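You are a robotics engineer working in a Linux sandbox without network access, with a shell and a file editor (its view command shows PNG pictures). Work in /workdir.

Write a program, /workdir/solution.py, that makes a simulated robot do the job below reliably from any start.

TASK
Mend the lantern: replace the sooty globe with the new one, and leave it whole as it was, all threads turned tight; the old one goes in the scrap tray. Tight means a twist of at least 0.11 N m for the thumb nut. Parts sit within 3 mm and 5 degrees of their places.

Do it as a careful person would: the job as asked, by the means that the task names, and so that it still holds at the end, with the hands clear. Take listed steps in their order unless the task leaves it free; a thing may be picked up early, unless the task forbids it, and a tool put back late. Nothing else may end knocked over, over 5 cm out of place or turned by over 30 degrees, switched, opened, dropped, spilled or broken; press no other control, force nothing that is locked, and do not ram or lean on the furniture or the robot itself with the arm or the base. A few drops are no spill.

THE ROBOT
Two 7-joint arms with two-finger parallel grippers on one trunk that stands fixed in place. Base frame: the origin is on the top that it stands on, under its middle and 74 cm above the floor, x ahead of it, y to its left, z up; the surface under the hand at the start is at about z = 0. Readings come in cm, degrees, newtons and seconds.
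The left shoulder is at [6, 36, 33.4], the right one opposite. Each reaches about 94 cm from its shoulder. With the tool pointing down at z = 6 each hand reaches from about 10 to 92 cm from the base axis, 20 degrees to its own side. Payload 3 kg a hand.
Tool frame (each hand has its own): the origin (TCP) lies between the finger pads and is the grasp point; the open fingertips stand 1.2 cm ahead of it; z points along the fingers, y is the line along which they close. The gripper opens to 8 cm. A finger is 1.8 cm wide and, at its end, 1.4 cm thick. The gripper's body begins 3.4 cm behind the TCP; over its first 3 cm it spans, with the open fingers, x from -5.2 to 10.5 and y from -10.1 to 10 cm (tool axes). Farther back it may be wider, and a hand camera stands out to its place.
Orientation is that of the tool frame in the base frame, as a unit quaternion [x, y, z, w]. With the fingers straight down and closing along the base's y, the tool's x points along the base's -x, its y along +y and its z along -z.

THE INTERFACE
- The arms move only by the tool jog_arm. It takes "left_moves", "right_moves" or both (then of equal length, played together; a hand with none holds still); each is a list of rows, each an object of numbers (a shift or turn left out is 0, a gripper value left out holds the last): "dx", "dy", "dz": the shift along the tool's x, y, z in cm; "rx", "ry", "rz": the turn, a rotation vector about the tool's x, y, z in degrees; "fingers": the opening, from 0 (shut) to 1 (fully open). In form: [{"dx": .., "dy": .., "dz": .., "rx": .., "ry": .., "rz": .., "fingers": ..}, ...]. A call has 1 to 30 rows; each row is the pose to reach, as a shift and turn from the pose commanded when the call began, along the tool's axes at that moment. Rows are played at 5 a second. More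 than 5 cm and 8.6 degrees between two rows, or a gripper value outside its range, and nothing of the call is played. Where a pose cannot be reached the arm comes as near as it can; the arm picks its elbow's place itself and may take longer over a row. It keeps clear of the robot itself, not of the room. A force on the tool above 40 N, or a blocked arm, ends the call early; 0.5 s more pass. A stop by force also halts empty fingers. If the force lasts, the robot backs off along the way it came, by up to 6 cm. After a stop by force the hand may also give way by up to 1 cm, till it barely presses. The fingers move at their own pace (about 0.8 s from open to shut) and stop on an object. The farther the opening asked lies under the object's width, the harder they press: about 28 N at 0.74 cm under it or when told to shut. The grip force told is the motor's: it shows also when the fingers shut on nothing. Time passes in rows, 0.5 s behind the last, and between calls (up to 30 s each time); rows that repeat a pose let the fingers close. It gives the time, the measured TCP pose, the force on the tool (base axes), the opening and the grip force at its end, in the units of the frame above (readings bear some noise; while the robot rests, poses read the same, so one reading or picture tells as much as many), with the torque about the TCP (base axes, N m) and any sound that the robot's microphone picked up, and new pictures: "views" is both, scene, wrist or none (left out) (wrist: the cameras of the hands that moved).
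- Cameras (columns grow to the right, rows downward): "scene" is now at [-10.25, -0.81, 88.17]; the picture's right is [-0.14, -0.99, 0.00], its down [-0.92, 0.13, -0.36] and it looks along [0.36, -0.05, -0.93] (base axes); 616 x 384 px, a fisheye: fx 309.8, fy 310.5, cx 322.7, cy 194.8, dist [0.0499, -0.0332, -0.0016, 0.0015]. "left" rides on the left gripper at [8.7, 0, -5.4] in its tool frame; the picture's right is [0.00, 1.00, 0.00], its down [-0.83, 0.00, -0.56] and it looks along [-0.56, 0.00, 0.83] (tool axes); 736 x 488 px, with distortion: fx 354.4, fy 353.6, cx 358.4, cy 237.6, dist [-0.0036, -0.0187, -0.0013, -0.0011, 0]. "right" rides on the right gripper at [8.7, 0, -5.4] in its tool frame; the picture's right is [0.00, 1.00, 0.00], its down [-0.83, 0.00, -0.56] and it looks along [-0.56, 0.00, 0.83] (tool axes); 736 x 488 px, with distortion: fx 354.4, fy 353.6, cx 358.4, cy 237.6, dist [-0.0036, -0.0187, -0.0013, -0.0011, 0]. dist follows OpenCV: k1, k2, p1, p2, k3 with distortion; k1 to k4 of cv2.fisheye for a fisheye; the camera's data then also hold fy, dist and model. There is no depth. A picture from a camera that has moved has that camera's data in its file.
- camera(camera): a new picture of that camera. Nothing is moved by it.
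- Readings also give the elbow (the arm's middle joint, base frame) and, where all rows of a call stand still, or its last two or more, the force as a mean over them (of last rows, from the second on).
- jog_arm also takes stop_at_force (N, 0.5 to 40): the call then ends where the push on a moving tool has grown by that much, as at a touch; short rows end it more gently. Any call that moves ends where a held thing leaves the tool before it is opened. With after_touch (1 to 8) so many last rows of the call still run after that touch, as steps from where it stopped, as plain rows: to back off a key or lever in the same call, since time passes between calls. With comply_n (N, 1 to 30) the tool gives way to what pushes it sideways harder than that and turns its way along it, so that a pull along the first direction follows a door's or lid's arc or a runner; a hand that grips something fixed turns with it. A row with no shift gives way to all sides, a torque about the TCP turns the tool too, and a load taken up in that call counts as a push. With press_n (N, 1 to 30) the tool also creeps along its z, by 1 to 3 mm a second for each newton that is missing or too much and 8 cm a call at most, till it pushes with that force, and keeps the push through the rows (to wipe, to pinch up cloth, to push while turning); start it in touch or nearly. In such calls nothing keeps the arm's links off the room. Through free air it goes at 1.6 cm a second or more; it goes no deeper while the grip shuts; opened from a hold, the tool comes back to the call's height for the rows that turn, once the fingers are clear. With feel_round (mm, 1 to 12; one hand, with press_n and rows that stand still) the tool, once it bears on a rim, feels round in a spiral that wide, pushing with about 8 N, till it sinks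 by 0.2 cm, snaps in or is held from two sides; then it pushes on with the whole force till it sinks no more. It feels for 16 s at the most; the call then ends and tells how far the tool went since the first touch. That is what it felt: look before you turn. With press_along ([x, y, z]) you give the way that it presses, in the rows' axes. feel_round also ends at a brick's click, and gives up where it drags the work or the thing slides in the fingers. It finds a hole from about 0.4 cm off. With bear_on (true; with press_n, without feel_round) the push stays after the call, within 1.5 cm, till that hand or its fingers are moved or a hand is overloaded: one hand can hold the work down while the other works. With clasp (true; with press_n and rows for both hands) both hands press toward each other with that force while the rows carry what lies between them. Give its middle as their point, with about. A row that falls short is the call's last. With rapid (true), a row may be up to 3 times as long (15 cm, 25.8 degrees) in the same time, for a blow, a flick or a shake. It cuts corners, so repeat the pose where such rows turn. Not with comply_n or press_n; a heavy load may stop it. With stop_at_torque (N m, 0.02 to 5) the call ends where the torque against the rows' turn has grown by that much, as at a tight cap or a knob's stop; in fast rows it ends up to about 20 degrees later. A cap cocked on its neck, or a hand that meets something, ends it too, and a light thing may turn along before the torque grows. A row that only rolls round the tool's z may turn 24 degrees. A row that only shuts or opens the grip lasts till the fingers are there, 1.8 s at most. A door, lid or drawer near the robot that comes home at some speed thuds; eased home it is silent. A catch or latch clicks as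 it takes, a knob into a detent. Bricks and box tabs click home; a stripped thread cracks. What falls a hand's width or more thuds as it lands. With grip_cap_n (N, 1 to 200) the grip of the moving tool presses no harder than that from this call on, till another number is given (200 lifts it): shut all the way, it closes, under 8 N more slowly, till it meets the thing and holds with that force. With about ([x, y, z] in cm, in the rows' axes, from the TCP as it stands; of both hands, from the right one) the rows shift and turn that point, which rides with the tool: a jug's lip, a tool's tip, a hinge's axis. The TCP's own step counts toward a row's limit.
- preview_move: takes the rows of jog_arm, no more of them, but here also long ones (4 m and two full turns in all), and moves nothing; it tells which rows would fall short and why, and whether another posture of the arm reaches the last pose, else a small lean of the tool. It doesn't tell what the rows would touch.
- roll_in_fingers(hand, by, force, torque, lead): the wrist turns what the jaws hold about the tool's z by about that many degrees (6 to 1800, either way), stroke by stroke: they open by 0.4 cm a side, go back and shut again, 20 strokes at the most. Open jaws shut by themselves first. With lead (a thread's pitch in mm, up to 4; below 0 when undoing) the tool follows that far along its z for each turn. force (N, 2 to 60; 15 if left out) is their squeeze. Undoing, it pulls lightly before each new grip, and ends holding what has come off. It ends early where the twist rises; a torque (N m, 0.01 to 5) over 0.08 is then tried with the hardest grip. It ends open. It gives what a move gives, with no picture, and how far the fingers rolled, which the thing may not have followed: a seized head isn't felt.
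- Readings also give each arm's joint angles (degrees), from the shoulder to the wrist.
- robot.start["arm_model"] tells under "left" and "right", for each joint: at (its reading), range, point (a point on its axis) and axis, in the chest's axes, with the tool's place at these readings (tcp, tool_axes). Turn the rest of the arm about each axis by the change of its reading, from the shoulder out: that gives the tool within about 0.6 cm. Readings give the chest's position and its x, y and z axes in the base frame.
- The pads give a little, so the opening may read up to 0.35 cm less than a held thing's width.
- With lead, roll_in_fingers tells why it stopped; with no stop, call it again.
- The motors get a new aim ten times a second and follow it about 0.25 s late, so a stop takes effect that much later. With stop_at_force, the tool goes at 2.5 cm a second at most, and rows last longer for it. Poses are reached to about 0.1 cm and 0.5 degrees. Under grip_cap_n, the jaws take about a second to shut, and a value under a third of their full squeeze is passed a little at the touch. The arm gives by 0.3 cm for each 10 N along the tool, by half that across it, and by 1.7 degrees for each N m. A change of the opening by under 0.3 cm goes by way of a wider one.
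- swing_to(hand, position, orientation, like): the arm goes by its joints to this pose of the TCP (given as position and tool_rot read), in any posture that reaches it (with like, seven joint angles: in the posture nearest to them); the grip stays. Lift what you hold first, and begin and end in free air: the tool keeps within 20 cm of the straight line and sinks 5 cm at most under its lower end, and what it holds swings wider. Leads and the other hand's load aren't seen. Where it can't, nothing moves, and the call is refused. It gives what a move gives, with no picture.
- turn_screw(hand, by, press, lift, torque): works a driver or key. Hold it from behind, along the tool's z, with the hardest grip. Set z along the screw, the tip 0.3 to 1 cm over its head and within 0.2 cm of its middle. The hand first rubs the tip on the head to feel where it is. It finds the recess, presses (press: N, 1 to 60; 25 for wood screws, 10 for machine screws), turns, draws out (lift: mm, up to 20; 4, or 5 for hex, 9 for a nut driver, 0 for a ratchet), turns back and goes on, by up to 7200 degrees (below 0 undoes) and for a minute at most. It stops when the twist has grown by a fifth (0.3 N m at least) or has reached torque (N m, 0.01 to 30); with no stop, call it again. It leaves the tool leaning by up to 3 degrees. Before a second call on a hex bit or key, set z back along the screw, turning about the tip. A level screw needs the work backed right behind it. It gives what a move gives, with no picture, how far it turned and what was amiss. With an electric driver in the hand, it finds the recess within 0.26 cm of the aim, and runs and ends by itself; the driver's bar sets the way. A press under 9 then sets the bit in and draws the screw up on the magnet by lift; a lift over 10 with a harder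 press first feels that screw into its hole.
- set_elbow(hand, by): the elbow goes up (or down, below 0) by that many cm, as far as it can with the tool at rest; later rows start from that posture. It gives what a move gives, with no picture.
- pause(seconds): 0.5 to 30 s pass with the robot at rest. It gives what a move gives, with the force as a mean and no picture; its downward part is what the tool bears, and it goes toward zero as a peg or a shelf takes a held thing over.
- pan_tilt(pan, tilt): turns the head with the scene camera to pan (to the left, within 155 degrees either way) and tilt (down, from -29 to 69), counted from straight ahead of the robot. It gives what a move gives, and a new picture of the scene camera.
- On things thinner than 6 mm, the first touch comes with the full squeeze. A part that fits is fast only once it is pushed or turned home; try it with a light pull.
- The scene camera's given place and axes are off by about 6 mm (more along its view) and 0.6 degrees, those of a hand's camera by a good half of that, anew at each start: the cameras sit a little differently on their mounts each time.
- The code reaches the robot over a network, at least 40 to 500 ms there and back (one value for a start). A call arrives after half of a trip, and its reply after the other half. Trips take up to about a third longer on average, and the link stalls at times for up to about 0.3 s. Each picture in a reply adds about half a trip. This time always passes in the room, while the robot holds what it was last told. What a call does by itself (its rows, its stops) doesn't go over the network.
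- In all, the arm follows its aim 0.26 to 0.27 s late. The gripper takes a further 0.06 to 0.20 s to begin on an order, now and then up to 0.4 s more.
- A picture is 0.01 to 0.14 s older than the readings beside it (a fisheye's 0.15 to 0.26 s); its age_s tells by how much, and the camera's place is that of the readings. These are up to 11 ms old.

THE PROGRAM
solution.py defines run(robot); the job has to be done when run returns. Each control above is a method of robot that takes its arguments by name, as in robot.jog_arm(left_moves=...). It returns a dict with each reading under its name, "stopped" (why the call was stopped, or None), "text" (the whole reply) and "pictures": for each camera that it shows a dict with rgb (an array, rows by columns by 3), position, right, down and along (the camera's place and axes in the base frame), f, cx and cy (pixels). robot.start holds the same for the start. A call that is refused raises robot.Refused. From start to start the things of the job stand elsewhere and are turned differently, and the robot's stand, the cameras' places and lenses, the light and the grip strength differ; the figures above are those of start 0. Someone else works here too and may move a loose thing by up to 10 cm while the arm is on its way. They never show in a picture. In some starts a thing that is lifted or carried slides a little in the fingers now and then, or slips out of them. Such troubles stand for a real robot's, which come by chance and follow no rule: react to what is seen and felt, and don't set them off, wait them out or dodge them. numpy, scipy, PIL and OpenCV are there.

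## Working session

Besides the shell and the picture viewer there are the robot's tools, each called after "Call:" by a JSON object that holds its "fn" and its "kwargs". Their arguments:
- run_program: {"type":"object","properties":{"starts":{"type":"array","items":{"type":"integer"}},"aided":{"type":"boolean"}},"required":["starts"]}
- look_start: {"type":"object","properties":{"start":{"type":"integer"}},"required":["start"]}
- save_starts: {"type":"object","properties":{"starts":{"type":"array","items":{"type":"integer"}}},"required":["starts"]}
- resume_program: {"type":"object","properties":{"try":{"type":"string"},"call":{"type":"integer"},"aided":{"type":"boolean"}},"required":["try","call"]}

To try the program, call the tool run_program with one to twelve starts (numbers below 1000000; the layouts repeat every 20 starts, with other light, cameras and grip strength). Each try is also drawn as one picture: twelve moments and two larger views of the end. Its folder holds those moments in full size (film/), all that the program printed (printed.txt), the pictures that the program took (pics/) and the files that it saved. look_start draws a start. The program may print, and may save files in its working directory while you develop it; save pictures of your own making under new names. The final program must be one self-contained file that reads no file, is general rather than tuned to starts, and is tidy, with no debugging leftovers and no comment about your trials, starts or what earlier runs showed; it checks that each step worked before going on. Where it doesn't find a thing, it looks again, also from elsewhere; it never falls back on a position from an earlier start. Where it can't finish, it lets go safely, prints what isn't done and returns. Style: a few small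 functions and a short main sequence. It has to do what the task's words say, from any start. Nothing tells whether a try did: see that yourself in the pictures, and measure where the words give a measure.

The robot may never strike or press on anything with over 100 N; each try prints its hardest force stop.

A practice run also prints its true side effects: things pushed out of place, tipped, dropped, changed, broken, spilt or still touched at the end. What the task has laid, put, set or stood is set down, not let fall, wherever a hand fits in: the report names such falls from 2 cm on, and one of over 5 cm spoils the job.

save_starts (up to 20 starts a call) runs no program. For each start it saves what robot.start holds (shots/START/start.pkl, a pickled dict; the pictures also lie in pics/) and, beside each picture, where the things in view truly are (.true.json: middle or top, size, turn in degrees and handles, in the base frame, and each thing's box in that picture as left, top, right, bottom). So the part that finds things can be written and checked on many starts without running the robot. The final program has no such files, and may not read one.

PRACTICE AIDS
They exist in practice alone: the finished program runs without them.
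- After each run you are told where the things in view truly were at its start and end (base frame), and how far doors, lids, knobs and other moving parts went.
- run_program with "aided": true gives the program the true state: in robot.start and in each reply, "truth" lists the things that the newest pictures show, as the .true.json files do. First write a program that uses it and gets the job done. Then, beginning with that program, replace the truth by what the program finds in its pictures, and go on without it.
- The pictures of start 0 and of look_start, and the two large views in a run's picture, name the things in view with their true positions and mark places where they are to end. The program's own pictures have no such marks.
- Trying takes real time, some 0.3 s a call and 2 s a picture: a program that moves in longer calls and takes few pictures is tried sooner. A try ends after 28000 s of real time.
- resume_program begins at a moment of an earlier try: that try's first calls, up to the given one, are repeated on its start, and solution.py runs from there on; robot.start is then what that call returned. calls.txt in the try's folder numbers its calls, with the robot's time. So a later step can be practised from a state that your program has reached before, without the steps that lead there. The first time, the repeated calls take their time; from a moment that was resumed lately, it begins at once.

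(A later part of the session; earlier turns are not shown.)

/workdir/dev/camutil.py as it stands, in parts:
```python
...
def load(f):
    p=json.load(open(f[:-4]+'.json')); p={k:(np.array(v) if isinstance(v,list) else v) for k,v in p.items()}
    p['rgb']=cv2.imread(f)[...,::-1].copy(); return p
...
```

```bash
cd /workdir; ls; ls dev runs; wc -l dev/*.py; cat dev/a1.py
```

```text
dev
pics
runs
shots
solution.py
start0
dev:
a1.py
base.py
camutil.py
e1.py
kin.py
mont.py
t_mast.py
t_overlay.py
t_plan.py
t_plan2.py

runs:
002_start0
003_start0
004_start0
005_start0
006_start0
007_start0
008_start0
009_start0
  423 dev/a1.py
   47 dev/base.py
   19 dev/camutil.py
   23 dev/e1.py
  119 dev/kin.py
   13 dev/mont.py
   11 dev/t_mast.py
   19 dev/t_overlay.py
   21 dev/t_plan.py
   37 dev/t_plan2.py
  732 total
import numpy as np, cv2, pickle
from scipy.spatial.transform import Rotation

UP = np.array([0.0, 0.0, 1.0])
TRAVEL = 36.0
PARKED = np.array([-80.0, 0, 0, 100, 0, 80, 0])
HAND_BALLS = np.array(
    [(0, y, z, r) for y in (-7.6, -5, -2.5, 0, 2.5, 5, 7.6) for z, r in ((-5.6, 2.4), (-8.0, 2.8))]
    + [(9.8, 0, -7.2, 2.5), (6.5, 0, -8.7, 1.3), (-4.0, 0, -6.3, 2.0), (-4.0, 0, -8.5, 2.0)]
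    + [(0, y, -12.5, 3.0) for y in (-6.5, 6.5)] + [(0, 0, z, 4.8) for z in (-14, -19, -24)]
    + [(0, y, -2.0, 1.4) for y in (-5.3, 5.3)])

class Failed(Exception): pass

def turn(axis, degrees):
    return Rotation.from_rotvec(np.multiply.outer(np.radians(degrees), axis)).as_matrix()

def tool_axes(heading, lean=0.0):
    return turn(UP, heading) @ np.diag([-1.0, 1.0, -1.0]) @ turn([0, 1.0, 0], lean)

def at(xy, z): return np.array([xy[0], xy[1], z], float)

def post(xy, radius, top, bottom=-10.0):
    return (xy[0], xy[1], 0.0, 0.0, 0.0, radius, bottom, top)
def block(xy, yaw, half, top, bottom=-10.0):
    return (xy[0], xy[1], np.radians(yaw), half[0], half[1], 0.0, bottom, top)

def distance(points, solids):
    x, y, yaw, half_x, half_y, radius, bottom, top = np.array(solids).T
    dx, dy, z = points[..., :1] - x, points[..., 1:2] - y, points[..., 2:]
    u = np.abs(dx * np.cos(yaw) + dy * np.sin(yaw)) - half_x
    v = np.abs(dy * np.cos(yaw) - dx * np.sin(yaw)) - half_y
    flat = np.hypot(np.maximum(u, 0), np.maximum(v, 0)) - radius
    return np.hypot(np.maximum(flat, 0), np.maximum(np.maximum(z - top, bottom - z), 0)).min(-1)

FIXED = [post((0, 0), 5.3, 9), block((-2, 0), 0, (9.4, 3), 11, 9), post((-1.5, 0), 3.5, 25), post((-6, 0), 5, 55)]
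FIXED += [s for y in (-36, 36) for s in (post((6, y), 6.3, 27), post((6, y), 7.5, 9), block((-1, y), 0, (9, 9.5), 7))]

class Chain:
    def __init__(self, model, chest):
        self.at = np.array(model["at"])
        self.low, self.high = np.array(model["range"]).T
        self.points = np.array(model["point"]) + chest
        self.axes = np.array(model["axis"])
        self.axes /= np.linalg.norm(self.axes, axis=1, keepdims=True)
        self.tcp = np.array(model["tcp"]) + chest
        self.tool = Rotation.from_matrix(np.array(model["tool_axes"]).T).as_matrix()
        self.side = np.sign(self.points[0, 1])

    def forward(self, q):
        rot, shift = np.tile(np.eye(3), (len(q), 1, 1)), np.zeros((len(q), 3))
        points, axes = [], []
        for j in range(7):
            points.append(rot @ self.points[j] + shift)
            axes.append(rot @ self.axes[j])
            rot = rot @ turn(self.axes[j], q[:, j] - self.at[j])
            shift = points[-1] - rot @ self.points[j]
        return rot @ self.tcp + shift, rot @ self.tool, np.stack(points, 1), np.stack(axes, 1)

    def solve(self, q, position, axes, rounds):
        for _ in range(rounds + 1):
            tcp, rot, points, joints = self.forward(q)
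            error = np.hstack([(position - tcp) / 30, Rotation.from_matrix(axes @ rot.transpose(0, 2, 1)).as_rotvec()])
            jac = np.concatenate([np.cross(joints, tcp[:, None] - points) / 30, joints], 2)
            step = jac @ np.linalg.solve(jac.transpose(0, 2, 1) @ jac + 1e-3 * np.eye(6), error[..., None])
            step = np.degrees(step[..., 0])
            step *= np.minimum(1, 25 / (np.abs(step).max(1, keepdims=True) + 1e-9))
            q = np.clip(q + step, self.low, self.high)
        return q, np.linalg.norm(error, axis=1) < 0.005

    def balls(self, q):
        tcp, rot, p, a = self.forward(q)
        forearm, out = -self.side * a[:, 4], -self.side * a[:, 5]
        body = [(p[:, 1] + k * a[:, 1], 6.0) for k in (-7, 7)]
        body += [(p[:, 1] + k * (p[:, 2] - p[:, 1]), 6.0) for k in (0.3, 0.55, 0.8)]
        body += [(p[:, 3] + k * a[:, 3], 5.7) for k in (-6, 6)]
        body += [(p[:, 4] - k * forearm, 5.7) for k in (33, 27, 21)]
        body += [(p[:, 4] - k * forearm + 8 * out, 4.5) for k in (16, 11, 5.5, 0)]
        body += [(p[:, 4] + k * out, 5.2) for k in (0, 5)]
        hand = tcp[:, None] + HAND_BALLS[:, :3] @ rot.transpose(0, 2, 1)
        return (np.concatenate([np.stack([c for c, _ in body], 1), hand], 1),
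                np.concatenate([[r for _, r in body], HAND_BALLS[:, 3]]))

def clearance(arm, q, solids):
    c, r = arm.chain.balls(q)
    far, rf = c[:, 7:], r[7:]
    gap = (distance(far, solids + FIXED) - rf).min(1)
    gap = np.minimum(gap, (far[:, :-2, 2] - rf[:-2]).min(1) + 2)
    gap = np.minimum(gap, (np.linalg.norm(c[:, 14:, None] - c[:, None, :4], axis=3) - r[14:, None] - r[:4]).min((1, 2)))
    oc, orad = arm.other.chain.balls(PARKED[None])
    return np.minimum(gap, (np.linalg.norm(c[:, :, None] - oc[0, :7], axis=3) - r[:, None] - orad[:7]).min((1, 2)))

def postures(arm, xy, low, lean, solids, spin=False):
    chain = arm.chain
    bearing = np.degrees(np.arctan2(xy[1] - chain.points[0, 1], xy[0] - chain.points[0, 0]))
    rolls = np.arange(-60.0, -20, 10) if spin else np.arange(-220.0, 135, 10)
    swivel, roll = [g.ravel() for g in np.meshgrid([0, -30, 30, -70, 70], rolls)]
    q = np.array([0, 15, 0, 115, 0, 50, 0]) + np.zeros((len(roll), 1))
    q[:, 0], q[:, 2], q[:, 6] = -chain.side * bearing + swivel, -swivel, roll
    axes = tool_axes(bearing + chain.side * roll, lean)
    score = np.full(len(q), 6.0)
    for k, z in enumerate(np.linspace(low, TRAVEL, int((TRAVEL - low) / 4) + 2)):
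        q, solved = chain.solve(q, at(xy, z), axes, 25 if k == 0 else 4)
        margin = np.minimum(q - chain.low, chain.high - q)
        margin[:, 3] = 2 * np.minimum(margin[:, 3], q[:, 3] - 30)
        score = np.minimum(score, margin.min(1) / 4)
        for extra in (np.arange(0, 360, 45) if spin else [0]):
            score = np.minimum(score, clearance(arm, q + extra * np.eye(7)[6], solids))
        score[~solved] = -10
    score -= (np.abs(q[:, 2]) + np.abs(q[:, 4]) + np.abs(q[:, 6] + 45) / 4) / 200
    return [(score[i], axes[i], q[i]) for i in np.argsort(-score)[:12]]

SHOTS = []
class Arm:
    def __init__(self, robot, name):
        self.robot, self.name = robot, name
        self.chain = Chain(robot.start["arm_model"][name], np.array(robot.start["chest position"]))
        self.take(robot.start)
        self.aim = self.position, self.axes
        self.parked = False

    def take(self, reply):
        get = lambda key: np.array(reply[f"{self.name}_{key}"], float)
        self.position, self.axes = get("position"), Rotation.from_quat(get("tool_rot")).as_matrix()
        self.force, self.moment, self.joints = get("force"), get("moment"), get("joint angles")
        self.width, self.grip, self.stopped = float(get("width")), float(get("grasp_force")), reply["stopped"]
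        self.reply = reply

    def say(self, tag):
        x = [l for l in self.reply['text'].split('\n') if not l.startswith(('left_','right_','chest','head pan','clock')) and 'joints allow' not in l]
        err = self.position - self.aim[0]; rerr = Rotation.from_matrix(self.aim[1].T @ self.axes).as_rotvec(degrees=True)
        print(f"{self.reply['clock']:6.1f} {self.name[0]} {tag:10s} p{self.position} e{np.round(err,2)} r{np.round(rerr,1)} F{self.force} M{self.moment} w{self.width} g{self.grip} q{np.round(self.joints).astype(int)}", ' | '.join(x))

    def jog(self, rows, tag='jog', **options):
        rows = [{k: float(v) for k, v in row.items()} for row in rows]
        self.take(self.robot.jog_arm(**{f"{self.name}_moves": rows}, **options))
        self.short = "out of reach" in self.reply["text"]
        last = lambda keys: np.array([rows[-1].get(k, 0.0) for k in keys])
        p, axes = self.aim
        self.aim = p + axes @ last(("dx", "dy", "dz")), axes @ Rotation.from_rotvec(last(("rx", "ry", "rz")), degrees=True).as_matrix()
        self.say(tag)
        if self.stopped or self.short:
            self.aim = self.position, self.axes
        elif "press_n" in options:
            z = self.aim[1][:, 2]
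            self.aim = self.aim[0] + z * ((self.position - self.aim[0]) @ z), self.aim[1]
        self.parked = False

    def glide(self, position, axes=None, step=3.0, hold=0, tag='glide', **options):
        axes = self.aim[1] if axes is None else axes
        while True:
            shift = self.aim[1].T @ (position - self.aim[0])
            spin = Rotation.from_matrix(self.aim[1].T @ axes).as_rotvec(degrees=True)
            n = int(max(np.linalg.norm(shift) / step, np.linalg.norm(spin) / 6)) + 1
            parts = list(np.arange(1, n + 1) / n) + [1.0] * hold
            self.jog([dict(zip(("dx", "dy", "dz", "rx", "ry", "rz"), np.r_[shift, spin] * k)) for k in parts[:30]], tag, **options)
            if self.stopped or self.short or len(parts) <= 30:
                return not (self.stopped or self.short)

    def settle(self, position, axes):
        for _ in range(3):
            miss = position - self.position
            twist = axes @ self.axes.T
            if np.linalg.norm(miss) < 0.04 and Rotation.from_matrix(twist).magnitude() < 0.007:
                return
            self.glide(self.aim[0] + miss, twist @ self.aim[1], step=0.5, hold=1, tag='settle')

    def fingers(self, width, **options):
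        self.jog([{"fingers": width / 8}] * 2, 'fingers', **options)

    def roll(self, degrees, step=20.0, hold=0, **options):
        n = int(abs(degrees) / step) + 1
        self.jog([{}] * options.pop('wait', 0) + [{"rz": degrees * k / n} for k in range(1, n + 1)] + [{"rz": degrees}] * hold, 'roll', **options)

    def roll_room(self, sign):
        j = self.joints[6]
        return self.chain.high[6] - j if sign * self.chain.side < 0 else j - self.chain.low[6]

    def swing(self, position, axes, joints):
        try:
            self.take(self.robot.swing_to(hand=self.name, position=[float(v) for v in position],
                      orientation=Rotation.from_matrix(axes).as_quat().tolist(), like=[float(v) for v in joints]))
        except self.robot.Refused as e:
            print('refused', e)
            return False
        self.aim = (self.position, self.axes) if self.stopped else (np.array(position), axes)
        self.say('swing'); print('           wanted', np.round(joints))
        self.parked = False
        return not self.stopped

    def rise(self):
        if self.position[2] < TRAVEL - 2:
            self.glide(at(self.aim[0], TRAVEL), tag='rise')

    def park(self):
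        if not self.parked:
            self.rise()
            position, axes = self.chain.forward(PARKED[None])[:2]
            self.swing(position[0], axes[0], PARKED)
            self.parked = True

    def look(self, tag, camera=None):
        r = self.robot.camera(camera=camera or self.name)
        pic = dict(r["pictures"][camera or self.name])
        pic['rgb'] = cv2.imencode('.png', pic['rgb'])[1]
        SHOTS.append(dict(tag=tag, arm=self.name, pic=pic, position=self.position, axes=self.axes, width=self.width, truth=r['truth']))
        T = {}
        for o in r['truth']: T.setdefault(o['name'], o)
        print('       look', tag, '; '.join(f"{n} {o.get('centre') or o.get('top')} y{o['yaw']} t{o.get('tilt')}" for n, o in T.items() if n != 'leaflet'))
        return T

class Bench:
    def __init__(self): self.where, self.yaw, self.bare = {}, {}, False
    def learn(self, T):
        for n, o in T.items():
            self.where[n] = np.array(o.get('centre') or o.get('top'))[:2]; self.yaw[n] = o['yaw']
    def solids(self, *skip):
        w, out = self.where, []
        if 'leaflet' in w:
            yaw = self.yaw['leaflet']; back = np.array([-np.sin(np.radians(yaw)), np.cos(np.radians(yaw))])
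            out += [block(w['leaflet'] + back * k / 2, yaw, (21, 9.7 - k / 2), top) for k, top in ((0, 9), (4.5, 18), (9, 26.5))]
        out.append(block(w['scrap tray'], self.yaw['scrap tray'], (6.5, 5.5), 3))
        L = w['gas lantern']
        out.append(post(L, 5.5, 7.5))
        if 'gas lantern' not in skip:
            out += [post(L, 3.4, 11.5), post(L, 1, 20.7)] + ([] if self.bare else [post(L, 3.7, 18)])
        for n, r, h in (('new globe', 2.8, 6.2), ('sooty globe', 2.8, 6.6), ('hood', 3.7, 3.2), ('thumb nut', 1.3, 1.5)):
            if n not in skip and np.linalg.norm(w[n] - L) > 4: out.append(post(w[n], r, h))
        return out

def choose(arms, bench, stations, leans, spin=False):
    best = []
    for arm in arms:
        for lean in leans:
            scores = [postures(arm, xy, z, lean, bench.solids(*skip), spin)[0][0] for xy, z, skip in stations]
            best.append((min(scores) + 0.5 * (not arm.parked) - abs(lean - leans[0]) / 30, arm.name, lean, arm, np.round(scores, 1)))
    print('choose', [(b[1], b[2], b[4]) for b in best])
    _, _, lean, arm, _ = max(best, key=lambda b: b[0])
    arm.other.park()
    return arm, lean

def go_over(arm, bench, xy, z, lean, skip, spin=False):
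    arm.rise()
    for score, axes, q in postures(arm, xy, z, lean, bench.solids(*skip), spin):
        if score > -0.5 and arm.swing(at(xy, TRAVEL), axes, q):
            d = axes.T @ (UP * (z - TRAVEL))
            t = arm.robot.preview_move(**{arm.name + '_moves': [dict(dx=float(d[0]*k), dy=float(d[1]*k), dz=float(d[2]*k)) for k in np.linspace(0.1, 1, 10)]})['text']
            print('    score', round(score, 1), t)
            if t.startswith('every row'): return axes
    raise Failed('no way')

def free_spot(arm, bench, z):
    grid = np.array([(x, y) for x in np.arange(20, 56, 3.0) for y in np.arange(-30, 46, 3.0)])
    room = distance(np.c_[grid, np.ones(len(grid))], bench.solids() + FIXED)
    L = bench.where['gas lantern']
    merit = np.minimum(room, 12) - 0.1 * np.linalg.norm(grid - L, axis=1) - 0.15 * np.abs(np.linalg.norm(grid - arm.chain.points[0, :2], axis=1) - 50)
    for i in np.argsort(-merit)[:25]:
        if postures(arm, grid[i], z, 0, bench.solids())[0][0] > 3.5:
            return grid[i]
    raise Failed('no spot')

GRIP = {'thumb nut': (1.45, 0.75, 5.0, 200), 'hood': (3.1, 1.6, 5.5, 20), 'new globe': (5.2, 3.1, 8, 15), 'sooty globe': (5.2, 3.1, 8, 15)}

def grasp(arm, bench, name, foot, axes):
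    high, half, opening, cap = GRIP[name]
    arm.fingers(8)
    for above in (12, 4.5):
        arm.glide(at(bench.where[name], foot + high + above), axes, hold=1)
        bench.learn(arm.look(f'{name} above {above}'))
    goal = at(bench.where[name], foot + high)
    if opening < 8: arm.fingers(opening)
    arm.glide(goal + UP * 2.6, axes, hold=1)
    arm.settle(goal + UP * 2.6, axes)
    arm.glide(arm.aim[0] - UP * 2.6, step=0.4, stop_at_force=4, tag='down')
    arm.settle(goal, axes)
    arm.look(f'{name} around')
    arm.fingers(0, grip_cap_n=cap)

def lift(arm, name, by):
    arm.glide(arm.aim[0] + UP * 1.5, step=0.4, tag='lift')
    arm.glide(arm.aim[0] + UP * by, step=1.5, tag='lift')
    arm.look(f'{name} lifted')

def held(arm, name, tag):
    o = arm.look(f'{name} {tag}')[name]
    off = np.array(o['centre']) - arm.position
    print('       in hand', np.round(off, 2), 'tilt', o['tilt'])
    return off

def set_down(arm, bench, name, xy, foot, axes):
    high, half, opening, cap = GRIP[name]
    arm.glide(at(xy, foot + high + 5), axes, hold=1)
    off = held(arm, name, 'held')
    goal = at(xy, foot + half) - off
    arm.glide(goal + UP * 0.8, axes)
    arm.glide(goal - UP * 0.6, axes, step=0.08, stop_at_force=2.5, tag='touch')
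    arm.fingers(opening)
    arm.glide(arm.aim[0] + UP * 4.5, step=1.5)
    bench.learn(arm.look(f'{name} set'))

def calibrate(arm, bench, axes):
    if getattr(arm, 'calibrated', False): return
    arm.calibrated = True
    bench.learn(arm.look('calib top'))
    arm.glide(at(bench.where['gas lantern'], 27), axes, hold=1)
    arm.look('calib 0')
    for by in (-100, 200, -100):
        arm.roll(by, hold=1)
        if by != -100 or not hasattr(arm, 'c1'): bench.learn(arm.look('calib roll'))
        arm.c1 = 1

def unscrew(arm, bench):
    turned = 0
    for stroke in range(14):
        if stroke:
            arm.fingers(4.2)
        arm.roll(min(300, arm.roll_room(1) - 20), hold=1)
        T = arm.look('stroke'); bench.learn(T)
        arm.settle(at(T['thumb nut']['centre'], 20.8 + min(0.6, turned / 3600)), tool_axes(np.degrees(np.arctan2(-arm.axes[1, 0], -arm.axes[0, 0]))))
        arm.fingers(0, grip_cap_n=200)
        by = min(290, arm.roll_room(-1) - 20)
        if not stroke:
            arm.roll(-40, step=3, wait=5, press_n=15); by -= 40; turned += 40
        arm.roll(-by, wait=4, press_n=10); turned += by
        if turned > 1900:
            z = arm.aim[0].copy()
            if arm.glide(z + UP * 0.6, step=0.05, stop_at_force=2, tag='pull'):
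                arm.take(arm.robot.pause(seconds=0.6)); arm.say('weigh')
                if arm.force[2] > -1.8:
                    print('turned', turned); return
            arm.glide(z, step=0.1, tag='back')
    raise Failed('nut stays')

def seat(arm, bench, name, foot, axes, top):
    high, half, opening, cap = GRIP[name]
    arm.glide(at(bench.where['gas lantern'], 20.7 + high + 5), axes, hold=1)
    bench.learn(arm.look(f'{name} over high'))
    arm.glide(at(bench.where['gas lantern'], 20.7 + high + 1.2), axes, hold=1)
    off = held(arm, name, 'over')
    goal = at(bench.where['gas lantern'], foot + half) - off
    if 'globe' in name:
        arm.glide(goal + UP * 2.5, axes, step=0.5, stop_at_force=3)
        off = held(arm, name, 'near')
        goal = at(bench.where['gas lantern'], foot + half) - off
    arm.settle(at(goal, arm.position[2]), axes)
    arm.glide(at(arm.aim[0], goal[2] + 0.6), step=0.15, stop_at_force=2.5, tag='enter')
    if not arm.stopped:
        arm.glide(at(arm.aim[0], goal[2] - 0.5), step=0.06, stop_at_force=2.5, tag='touch')
    print('      left to go', arm.position[2] - goal[2])
    held(arm, name, 'seated')

def screw(arm, bench):
    turned = 0
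    for stroke in range(14):
        if stroke:
            arm.fingers(4.2)
            arm.roll(-min(300, arm.roll_room(-1) - 20), hold=1)
            T = arm.look('stroke'); bench.learn(T)
            arm.settle(at(T['thumb nut']['centre'], T['thumb nut']['centre'][2] + 0.75), tool_axes(np.degrees(np.arctan2(-arm.axes[1, 0], -arm.axes[0, 0]))))
            arm.fingers(0, grip_cap_n=200)
        else:
            arm.roll(-min(300, arm.roll_room(-1) - 20), wait=4, press_n=5)
        by = min(290, arm.roll_room(1) - 20)
        arm.roll(by, step=12, wait=4, press_n=10, stop_at_torque=0.1); turned += by
        if arm.stopped: break
    for k in range(8):
        arm.roll(4, step=1, wait=5, hold=5, press_n=15)
        if arm.moment[2] > 0.2: break
    arm.fingers(4.2)
    arm.glide(arm.aim[0] + UP * 4.5, step=1.5)
    arm.look('done')

def job(robot):
    arms = [Arm(robot, 'left'), Arm(robot, 'right')]
    arms[0].other, arms[1].other = arms[1], arms[0]
    for arm in arms: arm.park()
    robot.pan_tilt(pan=0, tilt=66)
    bench = Bench(); bench.learn(arms[0].look('survey', 'scene'))
    w = bench.where
    LAN = ('gas lantern',)
    arm, _ = choose(arms, bench, [(w['gas lantern'], 19.2, LAN)], [0], spin=True)
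    axes = go_over(arm, bench, w['gas lantern'], 19.2, 0, LAN, spin=True)
    calibrate(arm, bench, axes)
    arm.glide(at(w['gas lantern'], 24), hold=1); bench.learn(arm.look('nut on'))
    arm.fingers(4.2)
    arm.glide(at(w['gas lantern'], 20.8), step=0.5, stop_at_force=4)
    unscrew(arm, bench)
    lift(arm, 'thumb nut', 2)
    spot = free_spot(arm, bench, 1.4)
    set_down(arm, bench, 'thumb nut', spot, 0, go_over(arm, bench, spot, 1.4, 0, ('thumb nut',)))
    grasp(arm, bench, 'hood', 16.1, go_over(arm, bench, w['gas lantern'], 19.2, 0, LAN))
    lift(arm, 'hood', 5); bench.bare = True
    spot = free_spot(arm, bench, 3.1)
    set_down(arm, bench, 'hood', spot, 0, go_over(arm, bench, spot, 3.1, 0, ('hood',)))
    nut_arm = arm
    arm, lean = choose(arms, bench, [(w['gas lantern'], 15.6, LAN), (w['scrap tray'], 5.6, ())], [45, 58])
    grasp(arm, bench, 'sooty globe', 10.4, go_over(arm, bench, w['gas lantern'], 15.6, lean, LAN))
    lift(arm, 'sooty globe', 10.5)
    axes = go_over(arm, bench, w['scrap tray'], 5.6, lean, ('sooty globe',))
    bench.learn(arm.look('tray high'))
    set_down(arm, bench, 'sooty globe', w['scrap tray'], 0.4, axes)
    arm, lean = choose(arms, bench, [(w['gas lantern'], 15.6, LAN), (w['new globe'], 5.2, ('new globe',))], [45, 58])
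    grasp(arm, bench, 'new globe', 0, go_over(arm, bench, w['new globe'], 5.2, lean, ('new globe',)))
    lift(arm, 'new globe', 5)
    seat(arm, bench, 'new globe', 10.4, go_over(arm, bench, w['gas lantern'], 15.6, lean, LAN + ('new globe',)), 0)
    arm.fingers(8); arm.glide(arm.aim[0] + UP * 4.5, step=1.5); bench.learn(arm.look('globe in'))
    arm = nut_arm; arm.other.park()
    grasp(arm, bench, 'hood', 0, go_over(arm, bench, w['hood'], 3.1, 0, ('hood',)))
    lift(arm, 'hood', 4)
    seat(arm, bench, 'hood', 16.1, go_over(arm, bench, w['gas lantern'], 19.2, 0, LAN + ('hood',)), 0)
    arm.fingers(5.5); arm.glide(arm.aim[0] + UP * 4.5, step=1.5); bench.learn(arm.look('hood on')); bench.bare = False
    grasp(arm, bench, 'thumb nut', 0, go_over(arm, bench, w['thumb nut'], 1.4, 0, ('thumb nut',)))
    lift(arm, 'thumb nut', 3)
    seat(arm, bench, 'thumb nut', 19.9, go_over(arm, bench, w['gas lantern'], 19.2, 0, LAN + ('thumb nut',), spin=True), 0)
    screw(arm, bench)
    arm.park()
    arm.look('end', 'scene')

def run(robot):
    np.set_printoptions(suppress=True, linewidth=250)
    try: job(robot)
    except Failed as e: print('FAILED', e)
    finally: pickle.dump(SHOTS, open('shots.pkl', 'wb'))
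```

```bash
cd /workdir; cat dev/camutil.py dev/mont.py; ls runs/009_start0 runs/009_start0/pics | head -120; cat shots/0/pics/000_scene.true.json
```

```text
import json,cv2,numpy as np
def load(f):
    p=json.load(open(f[:-4]+'.json')); p={k:(np.array(v) if isinstance(v,list) else v) for k,v in p.items()}
    p['rgb']=cv2.imread(f)[...,::-1].copy(); return p
def proj(pic,P):
    P=np.atleast_2d(np.array(P,float))
    M=np.array([pic['right'],pic['down'],pic['along']]); c=(P-np.array(pic['position']))@M.T; k=pic['dist']
    if pic['model']=='fisheye':
        r=np.hypot(c[:,0],c[:,1]); th=np.arctan2(r,c[:,2])
        d=th*(1+k[0]*th**2+k[1]*th**4+k[2]*th**6+k[3]*th**8); x,y=d*c[:,0]/r,d*c[:,1]/r
    else:
        a,b=c[:,0]/c[:,2],c[:,1]/c[:,2]; r2=a*a+b*b; g=1+k[0]*r2+k[1]*r2**2+k[4]*r2**3
        x=a*g+2*k[2]*a*b+k[3]*(r2+2*a*a); y=b*g+k[2]*(r2+2*b*b)+2*k[3]*a*b
    return np.stack([pic['cx']+pic['f']*x,pic['cy']+pic['fy']*y],1)
def circ(x,y,z,r,n=90):
    t=np.linspace(0,2*np.pi,n); return np.stack([x+r*np.cos(t),y+r*np.sin(t),z+0*t],1)
def draw(im,pic,P,col=(0,255,0),s=1):
    uv=(proj(pic,P)+0.5)*s-0.5
    cv2.polylines(im,[np.round(np.clip(uv,-5000,5000)*16).astype(np.int32)],False,col,1,cv2.LINE_AA,4)
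import sys
from PIL import Image, ImageDraw
out, cols, scale = sys.argv[1], int(sys.argv[2]), float(sys.argv[3])
fs = sys.argv[4:]
ims=[Image.open(f).convert('RGB') for f in fs]
w=int(max(i.width for i in ims)*scale); h=int(max(i.height for i in ims)*scale)
rows=(len(ims)+cols-1)//cols
W=Image.new('RGB',(w*cols,h*rows))
for k,(f,i) in enumerate(zip(fs,ims)):
    i=i.resize((int(i.width*scale),int(i.height*scale)),Image.LANCZOS)
    ImageDraw.Draw(i).text((3,3),'/'.join(f.split('/')[-3::2]) if f.count('/')>1 else f,fill=(255,255,0))
    W.paste(i,(w*(k%cols),h*(k//cols)))
W.save(out)
runs/009_start0:
calls.txt
film
film.png
pics
printed.txt
shots.pkl
solution.py

runs/009_start0/pics:
000_left.json
000_left.png
000_right.json
000_right.png
000_scene.json
000_scene.png
004_scene.json
004_scene.png
005_scene.json
005_scene.png
009_left.json
009_left.png
011_left.json
011_left.png
013_left.json
013_left.png
016_left.json
016_left.png
019_left.json
019_left.png
024_left.json
024_left.png
036_left.json
036_left.png
047_left.json
047_left.png
057_left.json
057_left.png
067_left.json
067_left.png
076_left.json
076_left.png
086_left.json
086_left.png
096_left.json
096_left.png
108_left.json
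108_left.png
120_left.json
120_left.png
132_left.json
132_left.png
143_left.json
143_left.png
154_left.json
154_left.png
160_left.json
160_left.png
165_left.json
165_left.png
172_left.json
172_left.png
174_left.json
174_left.png
185_left.json
185_left.png
189_left.json
189_left.png
195_left.json
195_left.png
200_left.json
200_left.png
207_left.json
207_left.png
209_left.json
209_left.png
218_left.json
218_left.png
223_left.json
223_left.png
227_left.json
227_left.png
229_left.json
229_left.png
235_left.json
235_left.png
241_left.json
241_left.png
243_left.json
243_left.png
253_left.json
253_left.png
257_left.json
257_left.png
263_left.json
263_left.png
265_left.json
265_left.png
267_left.json
267_left.png
273_left.json
273_left.png
277_left.json
277_left.png
283_left.json
283_left.png
285_left.json
285_left.png
296_left.json
296_left.png
300_left.json
300_left.png
305_left.json
305_left.png
307_left.json
307_left.png
313_left.json
313_left.png
316_left.json
316_left.png
{"time_s": 0.0, "things": [{"name": "gas lantern", "centre": [25.0, 5.0, 10.4], "size": [10.9, 10.9, 20.7], "yaw": -98.0, "tilt": 0, "foot_top_z": [0.0, 20.7], "box": [269, 160, 305, 209]}, {"name": "new globe", "centre": [10.4, 15.8, 3.1], "size": [5.6, 5.6, 6.2], "yaw": 119.0, "tilt": 0, "foot_top_z": [0.0, 6.2], "box": [242, 229, 266, 252]}, {"name": "hood", "centre": [25.0, 5.0, 17.7], "size": [7.3, 7.3, 3.2], "yaw": -98.0, "tilt": 0, "foot_top_z": [16.1, 19.3], "box": [267, 156, 295, 182]}, {"name": "thumb nut", "centre": [25.0, 5.0, 20.1], "size": [2.6, 2.6, 1.5], "yaw": -98.0, "tilt": 0, "foot_top_z": [19.3, 20.8], "box": [273, 156, 284, 167]}, {"name": "sooty globe", "centre": [25.0, 5.0, 13.5], "size": [5.6, 5.6, 6.2], "yaw": -98.0, "tilt": 0, "foot_top_z": [10.4, 16.6], "box": [275, 175, 294, 188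]}, {"name": "scrap tray", "top": [26.4, -11.7, 0.4], "size": [12.4, 10.4], "yaw": -83.0}, {"name": "leaflet", "centre": [56.8, -12.7, 13.3], "size": [42.0, 19.3, 26.5], "yaw": -91.0, "tilt": 0, "foot_top_z": [0.0, 26.5], "box": [253, 31, 401, 132]}]}
```

```bash
cd /workdir; python3 - <<'E'
import pickle
S=pickle.load(open('runs/009_start0/shots.pkl','rb'))
import glob
fs=sorted(glob.glob('runs/009_start0/pics/*.png'))[4:]
for i,(s,f) in enumerate(zip(S,fs)): print(i,f.split('/')[-1],s['tag'],s['position'],s['width'])
E
```

```text
0 005_scene.png survey [15.69 91.47 45.79] 8.0
1 009_left.png calib top [25.01  4.98 36.01] 8.0
2 011_left.png calib 0 [24.97  4.99 27.01] 8.0
3 013_left.png calib roll [25.    5.   27.04] 8.0
4 016_left.png calib roll [24.92  4.99 27.01] 8.0
5 019_left.png nut on [25.    5.03 23.92] 8.0
6 024_left.png stroke [24.98  5.06 20.8 ] 4.21
7 036_left.png stroke [25.06  4.99 20.15] 4.15
8 047_left.png stroke [25.09  4.87 20.61] 4.16
9 057_left.png stroke [24.97  4.88 20.53] 4.17
10 067_left.png stroke [25.04  4.92 20.67] 4.14
11 076_left.png stroke [24.94  4.79 20.83] 4.17
12 086_left.png stroke [24.99  4.87 20.91] 4.18
13 096_left.png stroke [24.91  4.73 20.88] 4.2
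14 108_left.png stroke [24.96  4.87 21.4 ] 4.18
15 120_left.png stroke [25.03  4.67 21.29] 4.21
16 132_left.png stroke [25.01  4.76 21.33] 4.21
17 143_left.png stroke [24.97  4.69 21.37] 4.23
18 154_left.png thumb nut lifted [25.08  4.72 25.2 ] 2.53
19 160_left.png thumb nut held [53.07 20.95  6.27] 2.53
20 165_left.png thumb nut set [52.96 20.9   6.02] 4.99
21 172_left.png hood above 12 [24.89  4.7  31.01] 8.0
22 174_left.png hood above 4.5 [24.91  4.78 23.65] 8.0
23 185_left.png hood around [24.9   4.71 19.26] 5.52
24 189_left.png hood lifted [24.82  4.8  25.8 ] 3.13
25 195_left.png hood held [38.06 18.14  8.08] 3.13
26 200_left.png hood set [37.93 18.01  7.65] 5.56
27 207_left.png sooty globe above 12 [24.8   4.68 27.44] 7.99
28 209_left.png sooty globe above 4.5 [24.91  4.76 19.99] 7.99
29 218_left.png sooty globe around [24.9   4.74 15.56] 7.99
30 223_left.png sooty globe lifted [24.85  4.71 27.57] 5.48
31 227_left.png tray high [ 26.45 -11.69  36.  ] 5.48
32 229_left.png sooty globe held [ 26.38 -11.65  10.58] 5.48
33 235_left.png sooty globe set [ 26.53 -11.67  10.04] 7.97
34 241_left.png new globe above 12 [10.51 15.69 17.08] 7.97
35 243_left.png new globe above 4.5 [10.56 15.82  9.62] 7.97
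36 253_left.png new globe around [10.38 15.72  5.25] 7.97
37 257_left.png new globe lifted [10.36 15.85 11.79] 5.53
38 263_left.png new globe over high [24.84  4.65 30.92] 5.53
39 265_left.png new globe over [24.99  4.8  27.08] 5.53
40 267_left.png new globe near [24.81  4.81 18.12] 5.53
41 273_left.png new globe seated [24.79  4.71 15.65] 5.53
42 277_left.png globe in [24.8   4.73 20.17] 7.99
43 283_left.png hood above 12 [37.92 18.15 15.24] 7.99
44 285_left.png hood above 4.5 [37.76 18.21  7.53] 7.99
45 296_left.png hood around [37.94 18.04  3.08] 5.52
46 300_left.png hood lifted [37.92 18.14  8.54] 3.14
47 305_left.png hood over high [24.83  4.66 28.74] 3.09
48 307_left.png hood over [24.91  4.66 25.05] 3.09
49 313_left.png hood seated [24.88  4.67 22.91] 3.09
50 316_left.png hood on [24.89  4.76 27.52] 5.49
51 322_left.png thumb nut above 12 [52.86 20.83 13.33] 8.0
52 324_left.png thumb nut above 4.5 [52.84 20.92  5.82] 8.0
53 335_left.png thumb nut around [52.83 20.91  1.51] 5.02
54 339_left.png thumb nut lifted [52.84 20.89  5.9 ] 2.52
55 344_left.png thumb nut over high [24.83  4.56 27.01] 0.0
56 346_left.png thumb nut over [24.85  4.67 23.32] 0.0
57 359_left.png thumb nut seated [ 2.38 -8.44 42.69] 0.0
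58 364_left.png stroke [ 2.34 -8.56 32.8 ] 4.21
59 378_left.png stroke [52.69 20.71  1.25] 4.24
60 386_left.png stroke [52.83 20.83  1.25] 4.2
61 394_left.png stroke [52.78 20.69  1.24] 4.2
62 401_left.png stroke [52.94 20.62  1.27] 4.23
63 409_left.png stroke [52.96 20.33  1.24] 4.21
64 417_left.png stroke [53.02 20.35  1.23] 4.21
65 426_left.png stroke [53.03 20.34  1.28] 4.2
66 434_left.png stroke [53.18 20.24  1.24] 4.2
67 442_left.png stroke [53.2  20.03  1.24] 4.17
68 449_left.png stroke [53.15 19.93  1.26] 4.21
69 458_left.png stroke [53.26 19.79  1.23] 4.15
70 465_left.png stroke [53.31 19.73  1.23] 4.21
71 482_left.png done [53.47 19.58  1.28] 4.16
72 485_scene.png end [15.75 91.45 45.75] 4.16
```

```bash
cd /workdir; P=runs/009_start0/pics; python3 dev/mont.py /tmp/m1.png 2 1 $P/009_left.png $P/011_left.png $P/019_left.png $P/036_left.png $P/154_left.png $P/160_left.png;  python3 dev/mont.py /tmp/m2.png 2 1 $P/165_left.png $P/174_left.png $P/189_left.png $P/195_left.png $P/200_left.png $P/207_left.png
```

```text
(no output)
```

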